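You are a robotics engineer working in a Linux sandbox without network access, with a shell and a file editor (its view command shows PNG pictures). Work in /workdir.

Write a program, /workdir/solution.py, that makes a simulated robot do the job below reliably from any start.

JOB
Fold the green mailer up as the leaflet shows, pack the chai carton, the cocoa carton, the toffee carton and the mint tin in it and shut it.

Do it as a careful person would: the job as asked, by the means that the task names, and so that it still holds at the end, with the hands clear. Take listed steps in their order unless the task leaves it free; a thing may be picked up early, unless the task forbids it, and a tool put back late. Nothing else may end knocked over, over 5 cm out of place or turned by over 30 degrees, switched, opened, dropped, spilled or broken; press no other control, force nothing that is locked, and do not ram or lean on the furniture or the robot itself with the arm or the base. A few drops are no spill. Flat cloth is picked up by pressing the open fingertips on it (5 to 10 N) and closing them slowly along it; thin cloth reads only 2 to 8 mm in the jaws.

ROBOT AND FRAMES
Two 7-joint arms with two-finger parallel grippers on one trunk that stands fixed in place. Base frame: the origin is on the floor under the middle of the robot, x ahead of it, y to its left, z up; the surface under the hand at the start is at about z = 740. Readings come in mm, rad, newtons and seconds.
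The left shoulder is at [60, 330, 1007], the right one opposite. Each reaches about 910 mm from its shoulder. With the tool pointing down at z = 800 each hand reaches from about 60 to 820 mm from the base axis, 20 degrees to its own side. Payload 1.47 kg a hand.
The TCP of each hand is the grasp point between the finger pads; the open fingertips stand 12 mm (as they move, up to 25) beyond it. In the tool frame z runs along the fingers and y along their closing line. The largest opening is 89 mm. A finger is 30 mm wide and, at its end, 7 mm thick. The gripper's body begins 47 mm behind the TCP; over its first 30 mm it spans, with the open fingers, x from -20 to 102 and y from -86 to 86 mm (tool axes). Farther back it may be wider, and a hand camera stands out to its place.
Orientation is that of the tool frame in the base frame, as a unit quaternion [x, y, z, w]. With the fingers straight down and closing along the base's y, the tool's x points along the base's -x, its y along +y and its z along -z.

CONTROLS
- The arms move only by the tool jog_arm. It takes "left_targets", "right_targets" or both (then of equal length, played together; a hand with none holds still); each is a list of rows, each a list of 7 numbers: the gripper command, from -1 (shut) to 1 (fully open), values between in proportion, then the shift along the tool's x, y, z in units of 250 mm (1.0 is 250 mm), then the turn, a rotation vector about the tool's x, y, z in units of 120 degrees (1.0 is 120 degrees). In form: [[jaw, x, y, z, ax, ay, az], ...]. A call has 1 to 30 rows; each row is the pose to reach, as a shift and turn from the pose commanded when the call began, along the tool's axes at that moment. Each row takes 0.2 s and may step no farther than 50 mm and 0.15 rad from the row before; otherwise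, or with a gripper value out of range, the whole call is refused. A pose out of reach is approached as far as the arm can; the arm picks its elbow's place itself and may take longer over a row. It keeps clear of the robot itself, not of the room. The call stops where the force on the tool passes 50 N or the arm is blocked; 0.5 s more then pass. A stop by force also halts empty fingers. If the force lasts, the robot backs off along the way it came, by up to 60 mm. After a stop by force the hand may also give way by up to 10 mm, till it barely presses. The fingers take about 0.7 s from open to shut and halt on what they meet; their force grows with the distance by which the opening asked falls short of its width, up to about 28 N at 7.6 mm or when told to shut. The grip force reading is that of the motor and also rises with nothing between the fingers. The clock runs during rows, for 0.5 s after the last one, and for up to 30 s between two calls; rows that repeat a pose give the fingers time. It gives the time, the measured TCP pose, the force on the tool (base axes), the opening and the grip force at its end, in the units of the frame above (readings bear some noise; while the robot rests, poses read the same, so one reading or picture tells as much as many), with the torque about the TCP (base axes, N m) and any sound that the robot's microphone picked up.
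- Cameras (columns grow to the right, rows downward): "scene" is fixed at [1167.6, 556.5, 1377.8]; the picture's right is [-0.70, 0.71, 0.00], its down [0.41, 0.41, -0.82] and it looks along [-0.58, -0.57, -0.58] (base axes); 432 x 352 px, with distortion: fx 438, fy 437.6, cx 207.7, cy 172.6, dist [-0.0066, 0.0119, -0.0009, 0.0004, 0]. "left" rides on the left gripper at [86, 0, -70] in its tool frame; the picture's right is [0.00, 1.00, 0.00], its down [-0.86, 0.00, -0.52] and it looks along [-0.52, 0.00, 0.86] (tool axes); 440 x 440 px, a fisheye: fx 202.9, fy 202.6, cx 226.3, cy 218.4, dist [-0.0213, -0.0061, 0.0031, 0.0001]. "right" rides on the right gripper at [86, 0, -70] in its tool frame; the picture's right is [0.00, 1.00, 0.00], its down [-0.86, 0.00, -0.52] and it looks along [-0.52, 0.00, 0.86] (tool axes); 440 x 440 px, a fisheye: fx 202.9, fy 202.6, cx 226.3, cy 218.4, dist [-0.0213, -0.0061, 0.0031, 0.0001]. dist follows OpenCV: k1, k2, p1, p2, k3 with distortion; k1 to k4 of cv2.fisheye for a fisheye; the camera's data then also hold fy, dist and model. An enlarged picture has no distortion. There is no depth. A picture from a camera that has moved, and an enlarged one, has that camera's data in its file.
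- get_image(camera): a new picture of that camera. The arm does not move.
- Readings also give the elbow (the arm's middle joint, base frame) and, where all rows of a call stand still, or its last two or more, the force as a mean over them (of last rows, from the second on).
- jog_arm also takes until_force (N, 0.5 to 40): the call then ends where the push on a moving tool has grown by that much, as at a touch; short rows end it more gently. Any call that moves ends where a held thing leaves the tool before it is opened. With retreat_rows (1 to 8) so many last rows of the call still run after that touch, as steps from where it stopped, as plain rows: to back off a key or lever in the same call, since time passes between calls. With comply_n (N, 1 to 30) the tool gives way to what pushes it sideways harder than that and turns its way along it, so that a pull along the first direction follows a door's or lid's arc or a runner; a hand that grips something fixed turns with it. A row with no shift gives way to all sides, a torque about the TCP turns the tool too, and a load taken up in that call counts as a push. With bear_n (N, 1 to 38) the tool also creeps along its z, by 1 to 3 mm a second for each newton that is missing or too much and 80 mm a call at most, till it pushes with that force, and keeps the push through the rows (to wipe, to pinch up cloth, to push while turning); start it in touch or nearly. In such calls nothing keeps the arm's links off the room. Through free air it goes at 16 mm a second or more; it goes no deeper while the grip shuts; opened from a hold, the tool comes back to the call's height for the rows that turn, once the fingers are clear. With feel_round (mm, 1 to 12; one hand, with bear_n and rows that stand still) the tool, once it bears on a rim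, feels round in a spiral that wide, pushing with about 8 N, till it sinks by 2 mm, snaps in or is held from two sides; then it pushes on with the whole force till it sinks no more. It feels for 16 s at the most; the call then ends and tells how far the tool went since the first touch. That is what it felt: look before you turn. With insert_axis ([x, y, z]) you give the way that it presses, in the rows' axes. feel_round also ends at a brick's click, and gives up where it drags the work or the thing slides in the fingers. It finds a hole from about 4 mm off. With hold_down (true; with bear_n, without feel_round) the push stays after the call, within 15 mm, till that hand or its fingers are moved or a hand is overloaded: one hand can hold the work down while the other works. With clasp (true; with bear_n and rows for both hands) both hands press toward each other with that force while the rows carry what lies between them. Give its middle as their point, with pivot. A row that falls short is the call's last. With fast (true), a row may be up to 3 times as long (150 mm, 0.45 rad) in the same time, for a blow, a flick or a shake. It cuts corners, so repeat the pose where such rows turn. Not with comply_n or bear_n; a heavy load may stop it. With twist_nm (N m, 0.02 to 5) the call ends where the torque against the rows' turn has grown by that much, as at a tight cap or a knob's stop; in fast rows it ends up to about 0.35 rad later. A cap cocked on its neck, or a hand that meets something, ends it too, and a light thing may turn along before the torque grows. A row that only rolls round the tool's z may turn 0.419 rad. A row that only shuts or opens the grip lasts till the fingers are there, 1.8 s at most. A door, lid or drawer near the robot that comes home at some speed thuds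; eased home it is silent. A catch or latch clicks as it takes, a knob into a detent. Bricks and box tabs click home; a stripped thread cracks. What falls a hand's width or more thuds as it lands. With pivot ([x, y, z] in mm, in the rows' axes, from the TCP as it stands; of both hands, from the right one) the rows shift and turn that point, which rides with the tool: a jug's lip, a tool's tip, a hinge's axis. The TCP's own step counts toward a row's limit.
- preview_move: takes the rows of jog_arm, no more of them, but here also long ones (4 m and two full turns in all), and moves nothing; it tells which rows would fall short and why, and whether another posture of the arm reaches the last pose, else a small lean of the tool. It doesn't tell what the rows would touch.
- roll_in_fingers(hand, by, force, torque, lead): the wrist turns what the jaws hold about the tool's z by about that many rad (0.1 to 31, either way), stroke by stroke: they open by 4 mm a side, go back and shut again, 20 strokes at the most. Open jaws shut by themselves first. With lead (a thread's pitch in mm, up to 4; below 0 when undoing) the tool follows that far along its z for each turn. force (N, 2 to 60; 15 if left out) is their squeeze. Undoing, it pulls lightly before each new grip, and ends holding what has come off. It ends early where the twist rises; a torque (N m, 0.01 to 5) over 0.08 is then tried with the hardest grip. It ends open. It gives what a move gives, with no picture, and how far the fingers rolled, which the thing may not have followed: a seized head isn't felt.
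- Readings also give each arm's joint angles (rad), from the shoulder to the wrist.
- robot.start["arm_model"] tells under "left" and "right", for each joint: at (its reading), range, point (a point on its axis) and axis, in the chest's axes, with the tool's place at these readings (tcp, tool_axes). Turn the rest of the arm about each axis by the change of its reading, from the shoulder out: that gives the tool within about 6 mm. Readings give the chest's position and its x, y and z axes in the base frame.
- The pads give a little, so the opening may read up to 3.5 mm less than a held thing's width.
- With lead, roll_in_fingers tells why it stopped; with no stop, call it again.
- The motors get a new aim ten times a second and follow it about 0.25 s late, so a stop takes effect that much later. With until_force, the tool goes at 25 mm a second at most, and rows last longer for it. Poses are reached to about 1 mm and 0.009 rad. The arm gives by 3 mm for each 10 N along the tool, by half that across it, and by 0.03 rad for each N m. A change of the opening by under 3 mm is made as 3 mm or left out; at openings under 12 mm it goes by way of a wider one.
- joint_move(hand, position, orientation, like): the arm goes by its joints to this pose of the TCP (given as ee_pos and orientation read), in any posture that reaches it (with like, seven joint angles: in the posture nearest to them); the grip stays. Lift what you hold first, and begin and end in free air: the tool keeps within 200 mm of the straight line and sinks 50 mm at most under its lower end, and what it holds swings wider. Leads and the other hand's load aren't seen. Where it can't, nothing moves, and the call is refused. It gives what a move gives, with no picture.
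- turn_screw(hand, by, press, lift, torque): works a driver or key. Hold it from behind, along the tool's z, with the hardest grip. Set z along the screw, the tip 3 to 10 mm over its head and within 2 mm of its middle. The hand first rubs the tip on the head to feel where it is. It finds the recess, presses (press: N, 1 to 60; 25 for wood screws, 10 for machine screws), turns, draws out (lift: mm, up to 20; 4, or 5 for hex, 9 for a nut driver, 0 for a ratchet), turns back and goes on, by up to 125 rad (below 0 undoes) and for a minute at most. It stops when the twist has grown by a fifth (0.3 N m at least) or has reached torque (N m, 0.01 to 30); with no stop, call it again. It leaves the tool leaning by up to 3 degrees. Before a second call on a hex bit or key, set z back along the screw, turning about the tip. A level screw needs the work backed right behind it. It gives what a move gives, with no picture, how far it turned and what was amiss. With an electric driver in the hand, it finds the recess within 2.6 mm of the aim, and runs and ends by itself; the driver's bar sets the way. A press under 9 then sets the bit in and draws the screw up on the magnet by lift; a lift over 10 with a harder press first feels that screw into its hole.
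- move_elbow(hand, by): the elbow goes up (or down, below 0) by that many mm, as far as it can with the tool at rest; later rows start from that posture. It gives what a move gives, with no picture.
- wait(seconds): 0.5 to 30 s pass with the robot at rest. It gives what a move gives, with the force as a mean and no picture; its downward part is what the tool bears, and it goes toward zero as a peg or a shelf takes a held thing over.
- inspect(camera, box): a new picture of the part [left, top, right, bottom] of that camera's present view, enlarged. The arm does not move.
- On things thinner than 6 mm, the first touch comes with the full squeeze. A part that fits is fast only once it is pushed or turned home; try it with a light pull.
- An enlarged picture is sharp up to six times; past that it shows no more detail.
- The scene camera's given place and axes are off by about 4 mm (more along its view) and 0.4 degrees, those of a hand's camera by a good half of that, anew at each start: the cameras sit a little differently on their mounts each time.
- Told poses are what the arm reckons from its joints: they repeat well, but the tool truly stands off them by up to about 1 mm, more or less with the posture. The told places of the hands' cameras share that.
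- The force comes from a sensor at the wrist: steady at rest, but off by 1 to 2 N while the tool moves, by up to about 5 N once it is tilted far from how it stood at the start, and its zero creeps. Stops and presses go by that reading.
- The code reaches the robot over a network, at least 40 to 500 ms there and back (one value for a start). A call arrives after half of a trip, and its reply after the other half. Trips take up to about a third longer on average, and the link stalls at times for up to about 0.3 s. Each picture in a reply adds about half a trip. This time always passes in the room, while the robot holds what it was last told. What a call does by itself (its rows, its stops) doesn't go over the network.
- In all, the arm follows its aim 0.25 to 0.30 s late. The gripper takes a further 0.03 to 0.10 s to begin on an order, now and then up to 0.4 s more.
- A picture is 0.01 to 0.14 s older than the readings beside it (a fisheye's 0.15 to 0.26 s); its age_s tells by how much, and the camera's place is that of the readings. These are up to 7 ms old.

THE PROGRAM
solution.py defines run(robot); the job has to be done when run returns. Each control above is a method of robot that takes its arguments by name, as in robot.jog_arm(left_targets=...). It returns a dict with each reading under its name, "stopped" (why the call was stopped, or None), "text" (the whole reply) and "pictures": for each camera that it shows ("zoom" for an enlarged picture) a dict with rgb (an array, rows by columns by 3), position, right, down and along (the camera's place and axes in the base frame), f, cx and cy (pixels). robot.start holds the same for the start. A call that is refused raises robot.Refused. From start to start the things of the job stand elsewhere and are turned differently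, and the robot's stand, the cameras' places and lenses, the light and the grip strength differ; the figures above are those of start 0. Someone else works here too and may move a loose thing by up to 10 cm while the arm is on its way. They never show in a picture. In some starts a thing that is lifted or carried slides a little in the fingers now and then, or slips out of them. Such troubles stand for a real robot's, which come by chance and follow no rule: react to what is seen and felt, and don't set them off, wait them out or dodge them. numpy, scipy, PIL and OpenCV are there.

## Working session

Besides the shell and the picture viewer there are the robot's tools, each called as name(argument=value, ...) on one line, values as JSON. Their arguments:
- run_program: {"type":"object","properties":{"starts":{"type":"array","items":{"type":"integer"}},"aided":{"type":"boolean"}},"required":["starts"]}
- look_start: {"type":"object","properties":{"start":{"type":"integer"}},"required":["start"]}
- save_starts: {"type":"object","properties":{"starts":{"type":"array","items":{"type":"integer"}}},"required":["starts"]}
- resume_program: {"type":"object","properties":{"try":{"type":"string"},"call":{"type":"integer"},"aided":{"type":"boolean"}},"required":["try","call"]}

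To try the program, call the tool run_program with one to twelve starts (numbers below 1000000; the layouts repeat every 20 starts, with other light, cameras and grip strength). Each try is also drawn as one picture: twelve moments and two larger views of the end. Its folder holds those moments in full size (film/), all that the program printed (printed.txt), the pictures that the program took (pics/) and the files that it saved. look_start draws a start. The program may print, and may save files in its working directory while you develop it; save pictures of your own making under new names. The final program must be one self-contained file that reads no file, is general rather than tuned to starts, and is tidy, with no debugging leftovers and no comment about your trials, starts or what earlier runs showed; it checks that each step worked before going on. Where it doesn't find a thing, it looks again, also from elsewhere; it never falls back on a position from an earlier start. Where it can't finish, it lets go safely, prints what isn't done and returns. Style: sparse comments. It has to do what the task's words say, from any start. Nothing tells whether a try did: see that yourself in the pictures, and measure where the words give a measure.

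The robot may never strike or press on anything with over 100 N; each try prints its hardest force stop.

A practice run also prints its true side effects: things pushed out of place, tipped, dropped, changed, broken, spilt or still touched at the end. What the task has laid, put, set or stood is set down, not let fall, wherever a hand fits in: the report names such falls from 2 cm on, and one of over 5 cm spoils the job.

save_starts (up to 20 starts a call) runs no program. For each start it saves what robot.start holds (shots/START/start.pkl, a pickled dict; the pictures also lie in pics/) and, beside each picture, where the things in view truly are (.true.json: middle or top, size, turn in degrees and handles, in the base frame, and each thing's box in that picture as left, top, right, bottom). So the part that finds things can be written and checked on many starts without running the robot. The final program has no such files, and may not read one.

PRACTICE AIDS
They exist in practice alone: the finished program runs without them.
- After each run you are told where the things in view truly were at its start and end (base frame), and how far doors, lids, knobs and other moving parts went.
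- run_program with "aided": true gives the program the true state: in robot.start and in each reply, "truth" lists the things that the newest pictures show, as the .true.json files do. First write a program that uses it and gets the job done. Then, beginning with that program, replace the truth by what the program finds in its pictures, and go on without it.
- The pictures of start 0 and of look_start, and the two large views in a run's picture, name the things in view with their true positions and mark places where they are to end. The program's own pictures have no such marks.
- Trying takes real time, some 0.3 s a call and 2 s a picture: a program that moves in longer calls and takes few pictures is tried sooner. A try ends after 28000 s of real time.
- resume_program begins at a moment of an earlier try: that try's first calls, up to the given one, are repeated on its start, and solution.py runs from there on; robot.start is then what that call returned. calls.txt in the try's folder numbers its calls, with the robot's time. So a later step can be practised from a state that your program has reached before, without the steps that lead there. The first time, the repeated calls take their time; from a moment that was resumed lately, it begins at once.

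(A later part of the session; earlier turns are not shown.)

run_program(starts=[3007,3009], aided=true)

```text
start 3007: the program ran to its end; ended at 59 s after 44 calls; force stops 1, the hardest at 50 N; side effects: none; picture: runs/046_start3007/film.png
truly, at the start (base frame, mm): green mailer middle [521.0, -86.0, 741.0], turned 30.0 degrees; chai carton middle [881.0, -280.0, 751.0], turned -121.0 degrees; green mailer inside top [519.0, -82.0, 743.0], turned 30.0 degrees; cocoa carton middle [799.0, -17.0, 750.0], turned 133.0 degrees; toffee carton middle [817.0, -117.0, 750.0], turned 93.0 degrees; mint tin middle [719.0, -222.0, 749.0], turned -20.0 degrees; green mailer tuck flap middle [405.0, 118.0, 741.0], turned to -0.0 degrees (shut 90.0, open 0.0); green mailer lid middle [442.0, 52.0, 741.0], turned to -0.0 degrees (shut 90.0, open 0.0); green mailer right lid wing middle [527.0, 102.0, 741.0], turned to 0.0 degrees (shut 90.0, open 0.0); leaflet middle [499.0, -416.0, 873.0], turned 179.0 degrees; green mailer back wall middle [481.0, -16.0, 741.0], turned to -0.0 degrees (shut 90.0, open 0.0); green mailer left lid wing middle [357.0, 4.0, 741.0], turned to 0.0 degrees (shut 90.0, open 0.0); green mailer right back ear middle [575.0, 36.0, 741.0], turned to 0.0 degrees (shut 90.0, open 0.0); green mailer left inner wall middle [364.0, -176.0, 741.0], turned to -0.0 degrees (shut 90.0, open 0.0); green mailer left front ear middle [468.0, -208.0, 741.0], turned to -0.0 degrees (shut 90.0, open 0.0); green mailer left wall top middle [391.0, -160.0, 741.0], turned to -0.0 degrees (shut 90.0, open 0.0)
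truly, at the end (base frame, mm): green mailer middle [486.0, -45.0, 742.0], turned 56.0 degrees; chai carton middle [881.0, -280.0, 751.0], turned -121.0 degrees; green mailer inside top [482.0, -42.0, 743.0], turned 56.0 degrees; cocoa carton middle [799.0, -17.0, 750.0], turned 133.0 degrees; toffee carton middle [817.0, -117.0, 750.0], turned 93.0 degrees; mint tin middle [719.0, -222.0, 749.0], turned -20.0 degrees; green mailer right back ear middle [479.0, 89.0, 742.0], turned to 0.3 degrees (shut 90.0, open 0.0); green mailer left front ear middle [492.0, -178.0, 742.0], turned to 0.1 degrees (shut 90.0, open 0.0); green mailer right lid wing middle [407.0, 126.0, 742.0], turned to 0.2 degrees (shut 90.0, open 0.0); green mailer left outer wall middle [421.0, -142.0, 742.0], turned to 0.0 degrees (shut 90.0, open 0.0); green mailer front wall middle [552.0, -89.0, 742.0], turned to 0.2 degrees (shut 90.0, open 0.0); green mailer back wall middle [418.0, 0.0, 742.0], turned to -0.0 degrees (shut 90.0, open 0.0); green mailer left wall top middle [403.0, -169.0, 742.0], turned to 0.0 degrees (shut 90.0, open 0.0); green mailer right outer wall middle [551.0, 53.0, 742.0], turned to 0.0 degrees (shut 90.0, open 0.0); green mailer lid middle [353.0, 44.0, 742.0], turned to 0.0 degrees (shut 90.0, open 0.0); green mailer right wall top middle [568.0, 80.0, 742.0], turned to 0.0 degrees (shut 90.0, open 0.0)
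truly, parts that move: green mailer tuck flap turns from 90 (shut) to 0 (open) degrees: -0 at the start, -0 to -0 on the way, -0 at the end; green mailer lid turns from 90 (shut) to 0 (open) degrees: -0 at the start, -0 to 0.1 on the way, 0 at the end; green mailer right lid wing turns from 90 (shut) to 0 (open) degrees: 0 at the start, 0 to 0.2 on the way, 0.2 at the end; green mailer back wall turns from 90 (shut) to 0 (open) degrees: -0 at the start, -0 to -0 on the way, -0 at the end; green mailer left lid wing turns from 90 (shut) to 0 (open) degrees: 0 at the start, 0 to 0.1 on the way, 0.1 at the end; green mailer right back ear turns from 90 (shut) to 0 (open) degrees: 0 at the start, 0 to 0.3 on the way, 0.3 at the end; green mailer left inner wall turns from 90 (shut) to 0 (open) degrees: -0 at the start, -0 to -0 on the way, 0 at the end; green mailer left front ear turns from 90 (shut) to 0 (open) degrees: -0 at the start, -0 to 0.1 on the way, 0.1 at the end

start 3009: the program ran to its end; ended at 107 s after 70 calls; force stops 0; side effects: none; picture: runs/046_start3009/film.png
truly, at the start (base frame, mm): green mailer middle [508.0, -51.0, 741.0], turned 26.0 degrees; chai carton middle [821.0, 71.0, 751.0], turned 111.0 degrees; green mailer inside top [506.0, -47.0, 743.0], turned 26.0 degrees; cocoa carton middle [814.0, -291.0, 750.0], turned -136.0 degrees; toffee carton middle [774.0, -83.0, 750.0], turned -56.0 degrees; mint tin middle [766.0, -209.0, 749.0], turned -36.0 degrees; leaflet middle [509.0, -394.0, 873.0], turned -175.0 degrees; green mailer lid middle [437.0, 92.0, 741.0], turned to -0.0 degrees (shut 90.0, open 0.0); green mailer tuck flap middle [404.0, 160.0, 741.0], turned to -0.0 degrees (shut 90.0,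 open 0.0); green mailer right lid wing middle [526.0, 136.0, 741.0], turned to 0.0 degrees (shut 90.0, open 0.0); green mailer back wall middle [472.0, 22.0, 741.0], turned to -0.0 degrees (shut 90.0, open 0.0); green mailer left lid wing middle [349.0, 49.0, 741.0], turned to 0.0 degrees (shut 90.0, open 0.0); green mailer right back ear middle [569.0, 67.0, 741.0], turned to 0.0 degrees (shut 90.0, open 0.0); green mailer left back ear middle [376.0, -27.0, 741.0], turned to 0.0 degrees (shut 90.0, open 0.0); green mailer right outer wall middle [613.0, 1.0, 741.0], turned to -0.0 degrees (shut 90.0, open 0.0); green mailer right wall top middle [642.0, 15.0, 741.0], turned to -0.0 degrees (shut 90.0, open 0.0)
truly, at the end (base frame, mm): green mailer middle [482.0, 52.0, 742.0], turned 150.0 degrees; chai carton middle [821.0, 71.0, 751.0], turned 111.0 degrees; green mailer inside top [480.0, 49.0, 743.0], turned 150.0 degrees; cocoa carton middle [814.0, -291.0, 750.0], turned -136.0 degrees; toffee carton middle [774.0, -83.0, 750.0], turned -56.0 degrees; mint tin middle [766.0, -209.0, 749.0], turned -36.0 degrees; leaflet middle [509.0, -394.0, 873.0], turned -175.0 degrees; green mailer front wall middle [522.0, 122.0, 742.0], turned to 0.2 degrees (shut 90.0, open 0.0); green mailer right front ear middle [428.0, 174.0, 742.0], turned to 0.1 degrees (shut 90.0, open 0.0); green mailer left front ear middle [615.0, 68.0, 742.0], turned to 0.3 degrees (shut 90.0, open 0.0); green mailer right outer wall middle [380.0, 110.0, 742.0], turned to 0.1 degrees (shut 90.0, open 0.0); green mailer right wall top middle [352.0, 126.0, 742.0], turned to 0.0 degrees (shut 90.0, open 0.0); green mailer left outer wall middle [584.0, -6.0, 742.0], turned to 0.1 degrees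 (shut 90.0, open 0.0); green mailer right inner wall middle [324.0, 142.0, 742.0], turned to 0.0 degrees (shut 90.0, open 0.0); green mailer left wall top middle [612.0, -22.0, 742.0], turned to 0.2 degrees (shut 90.0, open 0.0); green mailer left inner wall middle [640.0, -37.0, 742.0], turned to 0.0 degrees (shut 90.0, open 0.0)
truly, parts that move: green mailer lid turns from 90 (shut) to 0 (open) degrees: -0 at the start, -0 to -0 on the way, 0 at the end; green mailer tuck flap turns from 90 (shut) to 0 (open) degrees: -0 at the start, -0 to 0.3 on the way, 0.3 at the end; green mailer right lid wing turns from 90 (shut) to 0 (open) degrees: 0 at the start, 0 to 0.4 on the way, 0.4 at the end; green mailer back wall turns from 90 (shut) to 0 (open) degrees: -0 at the start, -0 to -0 on the way, -0 at the end; green mailer left lid wing turns from 90 (shut) to 0 (open) degrees: 0 at the start, 0 to 0.3 on the way, 0.2 at the end; green mailer right back ear turns from 90 (shut) to 0 (open) degrees: 0 at the start, 0 to 0.3 on the way, 0.3 at the end; green mailer left back ear turns from 90 (shut) to 0 (open) degrees: 0 at the start, 0 to 0.4 on the way, 0.4 at the end; green mailer right outer wall turns from 90 (shut) to 0 (open) degrees: -0 at the start, -0 to 0.1 on the way, 0.1 at the end
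```

```bash
cd /workdir && tail -n 40 runs/046_start3007/log.txt | cut -c1-260; cat src/d_job.py | head -220
```

```text
STEP survey #0 t0
#1 t1 |L 451,103,347 o89 |R 381,-261,348 o89 q0.5,-0.1,0.0,1.8,0.0,1.5,-2.6 1.3,-0.7,-0.7,2.1,-0.5,1.6,-2.4 | M 521,-86,1 30 t0 leaf 499,-416 mint 719,-222,9 -20 t0 toff 817,-117,10 93 t0 chai 881,-280,11 -121 t0 coco 799,-17,10 133 t0    @get_ready+3
#2 t2 |L 429,200,337 o89 q0.7,-0.3,-0.3,2.0,-0.1,1.4,-2.4 |    @get_ready+5
#3 t4 |L 430,200,338 o89 |R 430,-200,337 o89 q0.7,-0.3,-0.3,2.0,-0.1,1.4,-2.4 |    @get_ready+5
#4 t5 |R 430,-200,337 o89 q |    @survey+3
#8 t9 |L 30,181,178 o89 |R -100,-45,178 o89 q0.7,0.0,-0.1,2.1,0.0,1.0,-1.5 0.6,-0.1,-0.2,2.3,-0.0,1.0,-1.7 |    @survey+10
#9 t10 q |    @survey+12
#13 t15 |R -99,-44,178 o89 q |    @survey+10
#14 t17 q |    @survey+12
END 522,-86,30 s0.00 err 1.2,0.1,0.1 E131 M -1,0,1 30 t0 leaf 499,-416 mint 102,-217,9 -20 t0 toff 239,-175,10 93 t0 chai 213,-348,11 -121 t0 coco 274,-79,10 133 t0 
STEP fold_front #18 t17
#19 t24 |R -54,-290,359 o89 F1,-0,-0 q0.1,0.3,-0.4,1.4,0.6,1.5,-0.3 |    @park+8
#20 t26 q |    @park+11
#21 t28 |L 3,38,4 o89 q0.8,0.7,-0.1,1.7,0.1,0.7,0.7 |    @slide+5
#22 t29 |L 3,38,3 o89 F-0,1,3 q |    @slide+6
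#23 t30 |L F-1,2,6 q |    @slide+6
#24 t31 |L 3,37,3 o89 F-1,3,8 q |    @slide+6
#25 t32 |L -17,102,3 o90 F1,-2,6 q0.8,0.5,-0.1,2.1,0.1,0.6,0.6 | M -17,36,1 28 t0    @slide+7
#26 t34 |L -18,106,139 o89 q0.8,0.2,-0.1,2.0,0.0,0.9,0.7 |    @slide+8
#27 t35 q |    @lay_out+18
  SEE #30 box 490,-63,28 s0.86 err 0.7,-1.2,0.4 gap 39.6 1.5s
#31 t41 |L 82,72,7 o0 F-1,3,8 |R -81,23,7 o0 F1,-0,-0 q0.7,0.5,-0.2,2.0,0.6,0.6,1.6 0.7,0.2,-0.1,2.5,0.6,0.4,1.6 |    @spin+7
#32 t42 |L F-1,1,4 q |    @spin+9
#33 t43 |L F-2,3,9 q |    @spin+9
#34 t44 q |    @spin+9
#35 t45 q |    @spin+9
#36 t46 q |    @spin+9
#37 t47 |R -82,23,7 o0 F-0,-0,3 q |    @spin+9
#38 t48 |R F-2,-0,6 q |    @spin+9
#39 t51 |L 31,126,7 o0 F1,1,1 |R -23,-36,7 o0 F-1,0,3 q0.7,0.3,-0.2,2.3,0.7,0.4,1.6 0.6,0.3,-0.2,2.3,0.6,0.5,1.5 | M 6,17,1 56 t0  stopped in row 10 (right hand): the force on the tool passed its limit at 50 N (the readings are from after the stop); the comman
FAILED stopped in row 10 (right hand): the force on the tool passed its limit at 50 N (the readings are from after the stop); the commanded pose is now the measured one
END 490,-63,28 s0.86 err 2.7,-18.2,-27.6 E131 M 6,17,1 56 t0 leaf 499,-416 mint 126,-249,9 -20 t0 toff 262,-203,10 93 t0 chai 241,-377,11 -121 t0 coco 294,-106,10 133 t0 
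Not done: raising the front wall (stopped in row 10 (right hand): the force on the tool passed its limit at 50 N (the readings are from after the stop); the commanded pose is now the measured one).
#41 t53 |L 31,125,7 o12 F1,-0,3 |R -23,-35,7 o0 q |    @let_go+7
#42 t55 |L 38,142,144 o12 q0.8,-0.0,-0.3,2.3,0.3,0.8,1.8 |    @let_go+9
#43 t57 |R -21,-34,7 o12 F1,-0,1 q |    @let_go+7
#44 t59 |R -31,-49,144 o12 q0.6,0.0,-0.3,2.2,0.3,0.8,1.7 |    @let_go+9


class Job:
    def __init__(self, robot):
        self.robot, self.arms = robot, Arms(robot)
        self.mounts = {camera: np.zeros(6) for camera in ('scene', *HANDS)}
        self.box = self.edge = self.leaflet = self.jars = None
        self.views, self.bends, self.goods, self.packed = [], {}, {}, []

    def move(self, side, *tips, **how):
        self.arms.go({HAND[side]: [self.box.tip(*t) for t in tips]}, **how)

    def rise(self, side, by=90):
        self.arms.go({HAND[side]: [self.arms.shifted(HAND[side], by * Z)]})

    def get_ready(self):
        """Lift the hands over everything and take up the usual posture."""
        with suppress(OutOfReach):
            self.arms.go({hand: [self.arms.shifted(hand, (TABLE + 360 - self.arms.pose(hand)[0][2]) * Z)] for hand in HANDS})
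        for side, hand in HAND.items():
            self.arms.repose(hand, (vec(430, 200 * side, TABLE + 350), turn(Z, -160 * side) @ tool(Z, X)), READY)

    def untwist(self, hand):
        """Set a wound-up wrist upright, near its place but well within reach."""
        tcp, shoulder = self.arms.pose(hand)[0], self.arms.chains[hand].points[0, :2]
        place = shoulder + (tcp[:2] - shoulder) * min(1, 640 / np.linalg.norm(tcp[:2] - shoulder))
        self.arms.repose(hand, (vec(*place, max(tcp[2], TABLE + 230)), tool(vec(-.2, 0, 1), X)), POSTURES[hand])

    def park(self, *sides):
        """Hands go out of the way and look toward the mailer, with elbow and wrist in their usual posture."""
        places = {1: vec(580, self.edge + 130, 1020), -1: vec(620, min(-330, self.edge - 500), 1110)}
        poses = {HAND[s]: [(places[s], tool(vec(-.15, .45 * s, 1), X), 89)] for s in sides}
        for hand in poses:
            if self.arms.joints(hand)[5] < .2 or abs(self.arms.joints(hand)[4]) > 2:
                self.untwist(hand)
        with suppress(OutOfReach):
            self.arms.go(poses)
        for hand, (pose,) in poses.items():
            if np.abs(self.arms.joints(hand) - POSTURES[hand]).max() > (.25 if hand == 'right' else .5):
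                self.arms.repose(hand, pose, POSTURES[hand])

    def look(self):
        self.arms.wait(.5)
        greys = {view.camera: view.grey for view in self.views}
        self.views = [View(camera, self.robot.get_image(camera=camera)['pictures'][camera], mount, greys.get(camera))
                      for camera, mount in self.mounts.items()]
        return self.views

    def find_box(self):
        """Tells how far the mailer lies from where it was thought to be."""
        for _ in range(3):
            found = find_mailer(self.look(), self.bends, self.box)
            if found:
                self.box, expected = found, self.box
                return found.gap(expected)
            for side in HAND:
                if TABLE + 90 < self.arms.pose(HAND[side])[0][2] < TABLE + 400:
                    self.rise(side, 60)
        raise Failed('the mailer is not to be seen')

    def bend(self, *panel):
        return find_bend(self.views, self.box, self.bends, panel)

    def survey(self):
        """Find the blank, the table's edge and the leaflet, and learn from the blank how the cameras sit."""
        self.get_ready()
        faces, first = mailer_faces({}), self.look()
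        self.box = find_blank(first)
        for height in (190, 240, 290):
            x, y, _ = self.box.world(BALANCE) if self.box else np.mean([self.arms.pose(hand)[0] for hand in HANDS], 0)
            views = []
            for headings in ((120,), (60, 0)):
                with suppress(OutOfReach):
                    self.arms.go({HAND[s]: [(vec(x - 40, y + 130 * s, TABLE + height), turn(Z, -s * a) @ tool(Z, X), 89)
                                            for a in headings] for s in HAND})
                views += self.look()
            self.box = find_blank(self.views)
            if self.box and Frame.gap(*[refine([scene], green, faces, self.box, (18, 8, 4)) for scene in views[::3]]) < 3:
                self.box = refine(views, green, faces, self.box, (10, 6, 4, 3), calibrate=True)
                self.edge = find_table_edge(first + views, self.box.world(BALANCE)[1])
                if self.edge:
                    self.leaflet = find_leaflet(first + views, self.edge, self.box)
                    return
        raise Failed("the blank or the table's edge is not to be seen")

    def slide(self, shift):
        """Drag the flat blank under the fingertips; it lags behind them."""
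        shift = shift * min(1, 110 / np.linalg.norm(shift))
        start = Frame(*(self.box.world(BALANCE) - .2 * shift)[:2], 90)
        self.park(-1)
        self.arms.go({'left': [start.tip(h * Z, UPRIGHT, 89) for h in (60, 4)]})
        self.arms.press('left', 8)
        self.arms.go({'left': [self.arms.shifted('left', 1.35 * shift)]}, step=20)
        self.rise(1, 140)

    def spin(self, degrees):
        """Turn the flat blank under the fingertips of both hands; it follows them half of the way."""
        middle = Frame(*self.box.world(BALANCE)[:2], 90)

        def spot(side, angle):
            return turn(Z, angle) @ vec(85 * side, 0, 0)

        self.arms.go({HAND[s]: [middle.tip(spot(s, -degrees) + h * Z, tool(vec(.25 * s, 0, 1), s * X)) for h in (90, 7)] for s in HAND})
        for hand in HANDS:
            self.arms.press(hand, 7)
        self.arms.go({HAND[s]: [self.arms.shifted(HAND[s], middle.axes @ (spot(s, a) - spot(s, -degrees)))
                                for a in span(-degrees, degrees)] for s in HAND})
        self.arms.go({HAND[s]: [self.arms.shifted(HAND[s], by) for by in (40 * Z, 140 * Z + 60 * s * Y)] for s in HAND})
        yaw = self.box.yaw + .8 * degrees
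        self.box = Frame(*(middle.origin - turn(Z, yaw) @ BALANCE)[:2], yaw)

    def lay_out(self):
        """Bring the blank's front wall out over the table's left edge."""
        for _ in range(20):
            if max(abs(self.arms.joints(hand)[0]) for hand in HANDS) > 1.2:
                self.park(1, -1)
            off = wrap(168 - self.box.yaw)
            if abs(off) > 24:
                shift = vec(460, self.edge - 140, TABLE) - self.box.world(BALANCE)
                if np.linalg.norm(shift) > 45:
                    self.slide(shift)
                else:
                    self.spin(np.clip(off - 12 * np.sign(off), -45, 45))
            else:
                overhang = self.box.world([(18, -88, 0), (46, -77, 0)])[:, 1].min() - self.edge
                shift = vec(490 - off - self.box.origin[0], 14 - overhang, 0)
                if abs(shift[0]) < 22 and abs(shift[1]) < 7:
                    return
                self.slide(shift)
            self.find_box()
        raise Failed('the blank does not follow the fingers')

    def reach_wall(self, end):
        """Pinch a flat wall where it overhangs the table, unless the blank has been moved."""
        roll, outward = (-12, -8) if end == BACK else (0, 0)
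        self.move(1, on_wall(end, 0, 24, 66, outward, 60, roll), on_wall(end, 0, 24, 66, outward, 0, roll))
        if self.find_box() > 6:
            self.rise(1, 120)
            return False
        self.move(1, on_wall(end, 0, 24, 66, outward, 0, roll), on_wall(end, 0, 24, 10, roll=roll))
        self.move(1, on_wall(end, 0, 24, roll=roll), on_wall(end, 0, 10, roll=roll), on_wall(end, 0), step=10, settle=3)
        return True

    def raise_wall(self, end, middle):
        """Overfold the pinched wall; it is then held upright with the blank at middle."""
        self.arms.go({'left': [self.box.toward(middle, (a - 50) / 70).tip(*on_wall(end, a, lift=2 * cs(1.4 * a)[1]))
                               for a in span(0, 128, 6)]})
        self.box = middle
        zero = self.moment(end)
        for angle in span(131, 137 if end == BACK else 149, 3):
            self.move(1, on_wall(end, angle, lift=(130 - angle) / 4))
            if abs(self.moment(end) - zero) > (.55 if end == BACK else .9):
                break
        self.arms.wait(8)
        self.move(1, *[on_wall(end, a, lift=.5) for a in span(angle, 90)])
        self.bends['back' if end == BACK else 'front', 0] = 90

    def moment(self, end):
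        """The left hand's torque about a wall's crease."""
        arm = (self.arms.pose('left')[0] - self.box.world([0, 51.6 * end, 1.5])) / 1000
        return (self.arms.torque('left') + np.cross(arm, self.arms.force('left'))) @ self.box.axes[:, 0]

    def grip(self, side):
        """A hand's present pose in the mailer's frame."""
        tcp, axes, opening = self.arms.aim[HAND[side]]
        return self.box.local(tcp + axes[:, 2] * finger_length(opening)), self.box.axes.T @ axes, opening

    def carry(self, side, goal):
        grip = self.grip(side)
        path = [self.box.toward(goal, u).tip(*backed(grip, 0, 1)) for u in span(0, 1, .1)]
        self.arms.go({HAND[side]: [*path, goal.tip(*grip)]})
        self.box = goal

    def fold_front(self):
        for _ in range(4):
            self.lay_out()
            self.park(1, -1)
            if self.reach_wall(FRONT):
                self.raise_wall(FRONT, self.box)
                return
        raise Failed('the blank does not stay in its place')

    def fold_back(self):
        goal = Frame(490, self.edge - 82, 60)
        for _ in range(4):
            self.carry(1, goal)
            self.move(1, on_wall(FRONT, 90, 30), on_wall(FRONT, 90, 30), on_wall(FRONT, 90, 30, 120))
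            placed = self.find_box() < 9
            if self.bend('front', 0) < 65:
                raise Failed('the front wall does not stay up')
            if placed:
                self.move(1, (vec(165, 110, 150), tool(vec(1, .2, .8), -Y), 24))
                if self.reach_wall(BACK):
                    self.raise_wall(BACK, Frame(480, self.edge - 75, 90))
                    return
            self.move(1, on_wall(FRONT, 88, 30, 120), on_wall(FRONT, 88, 30), on_wall(FRONT, 88), on_wall(FRONT, 90), settle=3)
        raise Failed('the blank does not stay in its place')

    def fold_ear(self, side, end):
        """Sweep an ear round by its foot, far enough for it to spring back to square."""
        def at(x, y, z, outward, backward):
            axes = tool(vec(side * outward, backward, 1), vec(side * backward, -1, -backward))
            return vec(side * x, y, z + np.abs(axes[2, :2]) @ [15, 6.8]), axes

        there, away = EAR_SWEEPS[end]
        self.move(side, *[at(*key) for key in there[:2]])
        self.move(side, *[at(*key) for key in there[2:]], step=10)
        self.arms.wait(3)
        self.move(side, *[at(*key) for key in away], step=25)

    def roll_side(self, side, tipping):
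        """Raise a side flap from below and roll it over the ears.

        Where the table is under the flap, the other hand first tips the box by some degrees."""
        def tipped(by, point, axes, opening):
            edge, tilt = vec(-89 * side, 0, 0), turn(Y, -side * by)
            return self.box.tip(edge + tilt @ (point - edge), tilt @ axes, opening)

        worker, holder, grip = HAND[side], HAND[-side], self.grip(-side)
        self.arms.heard = ''
```

```bash
cd /workdir && cat src/a_core.py; cat mk.sh; cat /tmp/ex.py
```

```text
"""Folds the green mailer, packs the four goods in it and shuts it."""
import re
from contextlib import suppress
from functools import cache, cached_property
from itertools import dropwhile, product

import cv2
import numpy as np
from scipy.ndimage import binary_opening, map_coordinates, uniform_filter
from scipy.optimize import least_squares
from scipy.spatial import cKDTree
from scipy.spatial.transform import Rotation as Rot, Slerp

TABLE = 740.0
HANDS = ('left', 'right')
X, Y, Z = np.eye(3)


class Failed(Exception):
    pass


class OutOfReach(Failed):
    pass


def vec(*v):
    return np.array(v, float)


def unit(v):
    return np.asarray(v, float) / np.linalg.norm(v)


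def turn(axis, degrees):
    return Rot.from_rotvec(unit(axis) * np.radians(degrees)).as_matrix()


def cs(degrees):
    return np.cos(np.radians(degrees)), np.sin(np.radians(degrees))


def wrap(degrees, period=360):
    return (degrees + period / 2) % period - period / 2


def span(a, b, step=8):
    """Values after a up to b."""
    return np.linspace(a, b, max(1, int(np.ceil(abs(b - a) / step))) + 1)[1:]


def tool(wrist, camera):
    """Tool axes from the directions in which the wrist and the camera lie."""
    z = -unit(wrist)
    x = unit(camera - z * np.dot(camera, z))
    return np.column_stack([x, np.cross(z, x), z])


def blend(at, keys):
    """The orientation at a value between {value: orientation} keys."""
    knots = sorted(keys)
    return Slerp(knots, Rot.from_matrix([keys[k] for k in knots]))(np.clip(at, knots[0], knots[-1])).as_matrix()


def finger_length(opening):
    """How far the fingertips stand beyond the TCP."""
    return np.sqrt(55 ** 2 - (opening / 2 - 9.035) ** 2) - 29.95


class Frame:
    """A place on the table. For the mailer: the middle of its base, y toward the lid."""

    def __init__(self, x, y, yaw):
        self.origin, self.yaw, self.axes = vec(x, y, TABLE), yaw, turn(Z, yaw)

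    def world(self, points):
        return self.origin + np.asarray(points, float) @ self.axes.T

    def local(self, points):
        return (np.asarray(points, float) - self.origin) @ self.axes

    def toward(self, other, part):
        part = np.clip(part, 0, 1)
        return Frame(*(self.origin + part * (other.origin - self.origin))[:2], self.yaw + part * wrap(other.yaw - self.yaw))

    def gap(self, other):
        return np.hypot(np.linalg.norm(other.origin - self.origin), wrap(other.yaw - self.yaw))

    def tip(self, point, axes, opening=0):
        """The hand's pose that puts the middle of its fingertips at a point of this frame."""
        axes = self.axes @ axes
        return self.world(point) - axes[:, 2] * finger_length(opening), axes, opening


def split(now, paths, step=45, swing=.14):
    """Cut the hands' ways into rows."""
    out = {h: [] for h in paths}
    for i in range(max(map(len, paths.values()))):
        goal = {h: path[min(i, len(path) - 1)] for h, path in paths.items()}
        spin = {h: Rot.from_matrix(now[h][1].T @ goal[h][1]).as_rotvec() for h in paths}
        count = int(max(max(np.linalg.norm(goal[h][0] - now[h][0]) / step, np.linalg.norm(spin[h]) / swing,
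                            abs(goal[h][2] - now[h][2]) / 20) for h in paths)) + 1
        for h in paths:
            (p0, r0, o0), (p1, _, o1) = now[h], goal[h]
            out[h] += [(p0 + u * (p1 - p0), r0 @ Rot.from_rotvec(u * spin[h]).as_matrix(), o0 + u * (o1 - o0))
                       for u in np.arange(1, count + 1) / count]
        now = goal
    return out


class Chain:
    """An arm's links. Like the robot, it follows its hand by the least motion of the joints."""

    def __init__(self, model, chest):
        self.at, self.range = np.array(model['at']), np.transpose(model['range'])
        self.points = np.vstack([model['point'], model['tcp']]) + chest
        self.axes = np.vstack([model['axis'], model['tool_axes']])

    def place(self, joints):
        """Points on the joints' axes and the TCP; the joints' axes and the tool's."""
        points, axes = self.points.copy(), self.axes.copy()
        spins = Rot.from_rotvec(axes[:7] * (joints - self.at)[:, None]).as_matrix()
        for i in range(6, -1, -1):
            points[i + 1:] = points[i] + (points[i + 1:] - points[i]) @ spins[i].T
            axes[i + 1:] = axes[i + 1:] @ spins[i].T
        return points, axes

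    def reach(self, joints, pose):
        for _ in range(10):
            points, axes = self.place(joints)
            miss = np.r_[(pose[0] - points[7]) / 300, np.cross(axes[7:], pose[1].T).sum(0) / 2]
            if np.abs(miss).max() < .003:
                return joints
            slopes = np.hstack([np.cross(axes[:7], points[7] - points[:7]) / 300, axes[:7]])
            joints = np.clip(joints + slopes @ np.linalg.solve(slopes.T @ slopes + 1e-3 * np.eye(6), miss), *self.range)
        return None

    def balls(self, joints):
        """The middles of balls that cover the arm; elbow and wrist bulge outward."""
        points, axes = self.place(joints)
        _, shoulder, upper, elbow, wrist, *_, tcp = points
        root, forearm, outward = tcp - 247 * axes[9], axes[4] * np.sign(axes[4] @ (wrist - elbow)), np.sign(shoulder[1])
        at_elbow = outward * unit(np.cross(upper - shoulder, elbow - upper))
        at_wrist = outward * unit(np.cross(root - wrist, axes[9]))
        line = np.array([upper + (shoulder - upper) / 3, elbow - 20 * at_elbow, elbow + 85 * at_elbow,
                         wrist - 230 * forearm + 20 * at_elbow, wrist - 270 * forearm, wrist - 140 * forearm,
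                         wrist + 50 * at_wrist, wrist, root])
        return np.linspace(line[:-1], line[1:], 4).reshape(-1, 3)


class Arms:
    """Moves the hands through absolute poses (TCP, axes, opening)."""

    def __init__(self, robot):
        self.robot, self.last = robot, robot.start
        self.aim = {h: (*self.pose(h), self.opening(h) if self.opening(h) > 4 else 0) for h in HANDS}
        self.chains = {h: Chain(robot.start['arm_model'][h], robot.start['chest position']) for h in HANDS}
        self.heard = ''

    def pose(self, hand):
        return vec(*self.last[hand + '_ee_pos']), Rot.from_quat(self.last[hand + '_orientation']).as_matrix()

    def opening(self, hand):
        return self.last[hand + '_opening']

    def force(self, hand):
        return vec(*self.last[hand + '_ft_force'])

    def torque(self, hand):
        return vec(*self.last[hand + '_moment'])

    def note(self, reply):
        self.last = reply
        self.heard += reply['text']

    def wait(self, seconds):
        self.note(self.robot.wait(seconds=seconds))

    def rows(self, hand, poses):
        p0, r0, _ = self.aim[hand]
        return [[float(v) for v in (np.clip(o / 44.5 - 1, -1, 1), *(p - p0) @ r0 / 250,
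                                    *Rot.from_matrix(r0.T @ r).as_rotvec() / np.radians(120))] for p, r, o in poses]

    def go(self, paths, step=45, swing=0.14, settle=0, **touch):
        poses = {h: p + p[-1:] * settle for h, p in split(self.aim, paths, step, swing).items()}
        while any(poses.values()):
            part = {h: p[:30] for h, p in poses.items()}
            self.note(self.robot.jog_arm(**{h + '_targets': self.rows(h, p) for h, p in part.items()}, **touch))
            stop = self.last['stopped'] or ''
            row = re.search(r'row (\d+)', stop)
            done = int(row.group(1)) if row else 30
            self.aim.update({h: p[:done][-1] for h, p in part.items()})
            short = [h for h in part if h + ' hand out of reach' in self.last['text']]
            for h in HANDS if stop else short:
                self.aim[h] = (*self.pose(h), self.aim[h][2])
            if stop and touch:
                return
            if stop and 'left the tool' not in stop:
                raise Failed(stop)
            if short:
                raise OutOfReach('a pose was out of reach')
            poses = {h: p[done - bool(stop):] for h, p in poses.items()}
            if stop:
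                poses = split(self.aim, poses, step, swing)

    def joints(self, hand):
        return vec(*self.last[hand + '_joint angles'])

    def repose(self, hand, pose, like):
        """Go by the joints to a pose in free air, in a posture like the given one; by stages if there is no direct way."""
        place = dict(hand=hand, position=pose[0].tolist(), orientation=Rot.from_matrix(pose[1]).as_quat().tolist())
        for parts in ((1,), (1 / 3, 1 / 2, 1)):
            with suppress(self.robot.Refused):
                for part in parts:
                    self.note(self.robot.joint_move(like=(part * vec(*like) + (1 - part) * self.joints(hand)).tolist(), **place))
                    self.aim[hand] = (*pose[:2], self.aim[hand][2])
                return

    def shifted(self, hand, by, opening=None):
        p, r, o = self.aim[hand]
        return p + by, r, o if opening is None else opening

    def ease(self, hand, opening):
        """Stop pushing, then move the fingers."""
        self.go({hand: [(*self.pose(hand), self.aim[hand][2]), (*self.pose(hand), opening)]}, settle=2)

    def press(self, hand, newtons, zero=None):
        """From just over a surface, go down till the hand bears on it with this force."""
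        zero = self.force(hand)[2] if zero is None else zero
        for _ in range(8):
            missing = newtons - (self.force(hand)[2] - zero)
            if missing < 0.25 * newtons:
                return
            self.go({hand: [self.shifted(hand, -Z * np.clip(missing / 3.6, 1, 5))]}, step=2.5)
        raise Failed('nothing was felt under the fingers')
#!/bin/bash
# mk.sh experiment.py : sources + debug hooks + experiment -> solution.py
cd /workdir; cat src/*.py dev/dbg.py $1 > solution.py; python3 -m py_compile solution.py
JOINTS=1
only('survey','fold_front')
Job.reach_wall=lambda s,e:True
Job.raise_wall=lambda s,e,m:None
```

```bash
cd /workdir && cat dev/dbg.py; ls runs/046_start3007; sed -n 28,42p runs/046_start3007/calls.txt | cut -c1-330
```

```text
_LOG=open('log.txt','w') if not globals().get('LOCAL') else None
_print=print
def print(*a):
    if _LOG: _LOG.write(' '.join(map(str,a))+'\n'); _LOG.flush()
    elif not globals().get('QUIET'): _print(*a)
def _truth(L): return {t['name'].replace('green mailer ',''):t for t in L.get('truth',[])}
_OLD={}
def _state(T,B=None,delta=False):
    if delta:
        val=lambda t:vec(t['now']) if 'now' in t else vec(*t.get('centre',[0]),t.get('yaw',0),t.get('tilt',0))
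        T={n:t for n,t in T.items() if np.abs(val(t)-_OLD.get(n,0)).max()>1.9}; _OLD.update({n:val(t) for n,t in T.items()})
    m=T.get('green mailer'); o=''
    if m: o+='M %s %.0f t%.0f '%(','.join('%.0f'%v for v in (B.local(m['centre']) if B else m['centre'])),m['yaw'],m['tilt'])
    if 'leaflet' in T: o+='leaf %.0f,%.0f '%tuple(T['leaflet']['centre'][:2])
    for n in SIZES:
        if n in T: o+='%s %s %.0f t%.0f '%(n[:4],','.join('%.0f'%v for v in B.local(T[n]['centre'])),T[n]['yaw'],T[n]['tilt'])
    return o+' '.join('%s=%.0f'%(''.join(w[0] for w in n.split()) if ' ' in n else n,t['now']) for n,t in sorted(T.items()) if 'now' in t and (delta or abs(t['now'])>1.5))
def _caller():
    import sys; f=sys._getframe(2)
    while f.f_code.co_name in('go','move','wait','ease','press','rise','repose','look','find_box'): f=f.f_back
    return '%s+%d'%(f.f_code.co_name,f.f_lineno-f.f_code.co_firstlineno)
def _note(s,reply):
    prev=s.last; s.last=L=reply; s.heard+=reply['text']; B=JOB.box or Frame(0,0,0); o='#%d t%.0f'%(_N[0],L['time'])
    for h in HANDS:
        p,R=s.pose(h); f=lambda v:','.join('%.0f'%x for x in v); moved=np.linalg.norm(p-prev[h+'_ee_pos'])>.6 or abs(prev[h+'_opening']-s.opening(h))>1
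        F=s.force(h)@B.axes
        if moved or np.abs(s.force(h)-prev[h+'_ft_force']).max()>2: o+=' |%s'%h[0].upper()+(' %s o%.0f'%(f(B.local(p+R[:,2]*finger_length(s.opening(h)))),s.opening(h)) if moved else '')+(' F'+f(F) if np.abs(F).max()>.5 else '')+(' T'+f(100*s.torque(h)@B.axes) if np.abs(s.torque(h)).max()>.15 else '')
    if globals().get('JOINTS'): o+=' q'+' '.join(','.join('%.1f'%v for v in L[h+'_joint angles']) for h in HANDS if np.linalg.norm(s.pose(h)[0]-prev[h+'_ee_pos'])>20)
    ex=[l for l in L['text'].split('\n') if l and not l.startswith(('left_','right_','time','chest','stopped')) and 'joints allow' not in l and 'so far' not in l]
    print(o,'|',_state(_truth(L),B,1),L['stopped'] or '',ex or '','@'+_caller())
Arms.note=_note
import pickle,time as _time
_N=[0]; _T={}; _S={}
class _Proxy:
    def __init__(s,r): s.r=r; s.start=r.start; s.Refused=r.Refused
    def __getattr__(s,n):
        def f(**k):
            _N[0]+=1; r=getattr(s.r,n)(**k); _T.update(_truth(r)); return r
        return f
_ji=Job.__init__
def _init(s,robot):
    global JOB; JOB=s; s.box=None; _ji(s,_Proxy(robot))
    if globals().get('STATE'):
        d=pickle.loads(STATE); s.mounts=d['mounts']; s.box=Frame(*d['box']); s.goods={n:Frame(*f) for n,f in d['goods'].items()}; s.arms.aim=d['aim']; _N[0]=d['n']
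        for k in ('edge','leaflet','jars','bends','packed'): setattr(s,k,d[k])
Job.__init__=_init
def _dump(s,name):
    if not s.box: return
    fr=lambda f:(*f.origin[:2],f.yaw)
    _S[_N[0]]=name,pickle.dumps(dict(n=_N[0],mounts=s.mounts,box=fr(s.box),goods={n:fr(f) for n,f in s.goods.items()},aim=s.arms.aim,**{k:getattr(s,k) for k in ('edge','leaflet','jars','bends','packed')}))
    pickle.dump(_S,open('states.pkl','wb'))
def _err(f,n,p=360):
    if not f: return 'NONE'
    t=_T.get(n); return '%.0f,%.0f,%.0f s%.2f'%(*f.origin[:2],f.yaw,getattr(f,'score',0))+(' err %.1f,%.1f,%.1f'%(*(f.origin-t['centre'])[:2],wrap(f.yaw-t['yaw'],p)) if t else '')
_fm,_fg,_fb=find_mailer,find_good,find_bend
def find_mailer(v,faces,e):
    t=_time.process_time(); f=_fm(v,faces,e)
    if f: f.score=contrast(v,green,mailer_faces(faces),f)[0]
    print('  SEE #%d box'%_N[0],_err(f,'green mailer'),'gap %.1f'%f.gap(e) if f else '','%.1fs'%(_time.process_time()-t)); return f
def find_good(v,name,*a,**k):
    f=_fg(v,name,*a,**k); print('  SEE #%d'%_N[0],name,_err(f,name,180)); return f
def find_bend(v,fr,b,p):
    a=_fb(v,fr,b,p); print('  BEND',p,a); return a
def zoom(j,P=(0,0,50),size=330):
    r=j.arms.robot
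    if not hasattr(j,'_sc'): j._sc=r.start['pictures'].get('scene') or r.get_image(camera='scene')['pictures']['scene']
    c=j._sc; d=j.box.world(P)-c['position']; z=d@c['along']; u,v=c['cx']+c['f']*(d@c['right'])/z,c['cy']+c['f']*(d@c['down'])/z; w=min(170,c['f']*size/2/z)
    u=np.clip(u,w,432-w);v=np.clip(v,w,352-w); r=r.inspect(camera='scene',box=[int(u-w),int(v-w),int(u+w),int(v+w)])
def _wrap(step):
    def f(j):
        _dump(j,step.__name__); print('STEP',step.__name__,'#%d t%.0f'%(_N[0],j.arms.last['time']))
        try: step(j)
        except Failed as e: print('FAILED',e); raise
        except Exception:
            import traceback; print('FAILED',traceback.format_exc()); raise
        finally:
            if j.box: zoom(j); print('END',_err(j.box,'green mailer'),'E%.0f'%(j.edge or 0),_state(_T,j.box))
    return f
_names=[s.__name__ for _,s in STEPS]
STEPS=[(n,_wrap(s)) for n,s in STEPS]
def only(a,b='shut'):
    global STEPS; STEPS=STEPS[_names.index(a):_names.index(b)+1]
def _trace(name):
    old=getattr(Job,name)
    def f(s,*a):
        print(name,*[x for x in a if isinstance(x,(str,int))])
        try: return old(s,*a)
        except Failed as e: print('retry',name,e); raise
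    setattr(Job,name,f)
for _n in ('fetch','stow','level_side'): _trace(_n)
calls.txt
film
film.png
log.txt
pics
printed.txt
solution.py
states.pkl
28 35.2 s get_image
29 35.5 s get_image
30 35.8 s get_image
31 41.0 s jog_arm
32 42.0 s jog_arm
33 43.2 s jog_arm
34 44.1 s jog_arm
35 45.1 s jog_arm
36 46.1 s jog_arm
37 47.0 s jog_arm
38 48.0 s jog_arm
39 50.6 s jog_arm
40 50.8 s inspect
41 52.7 s jog_arm
42 55.0 s jog_arm
```

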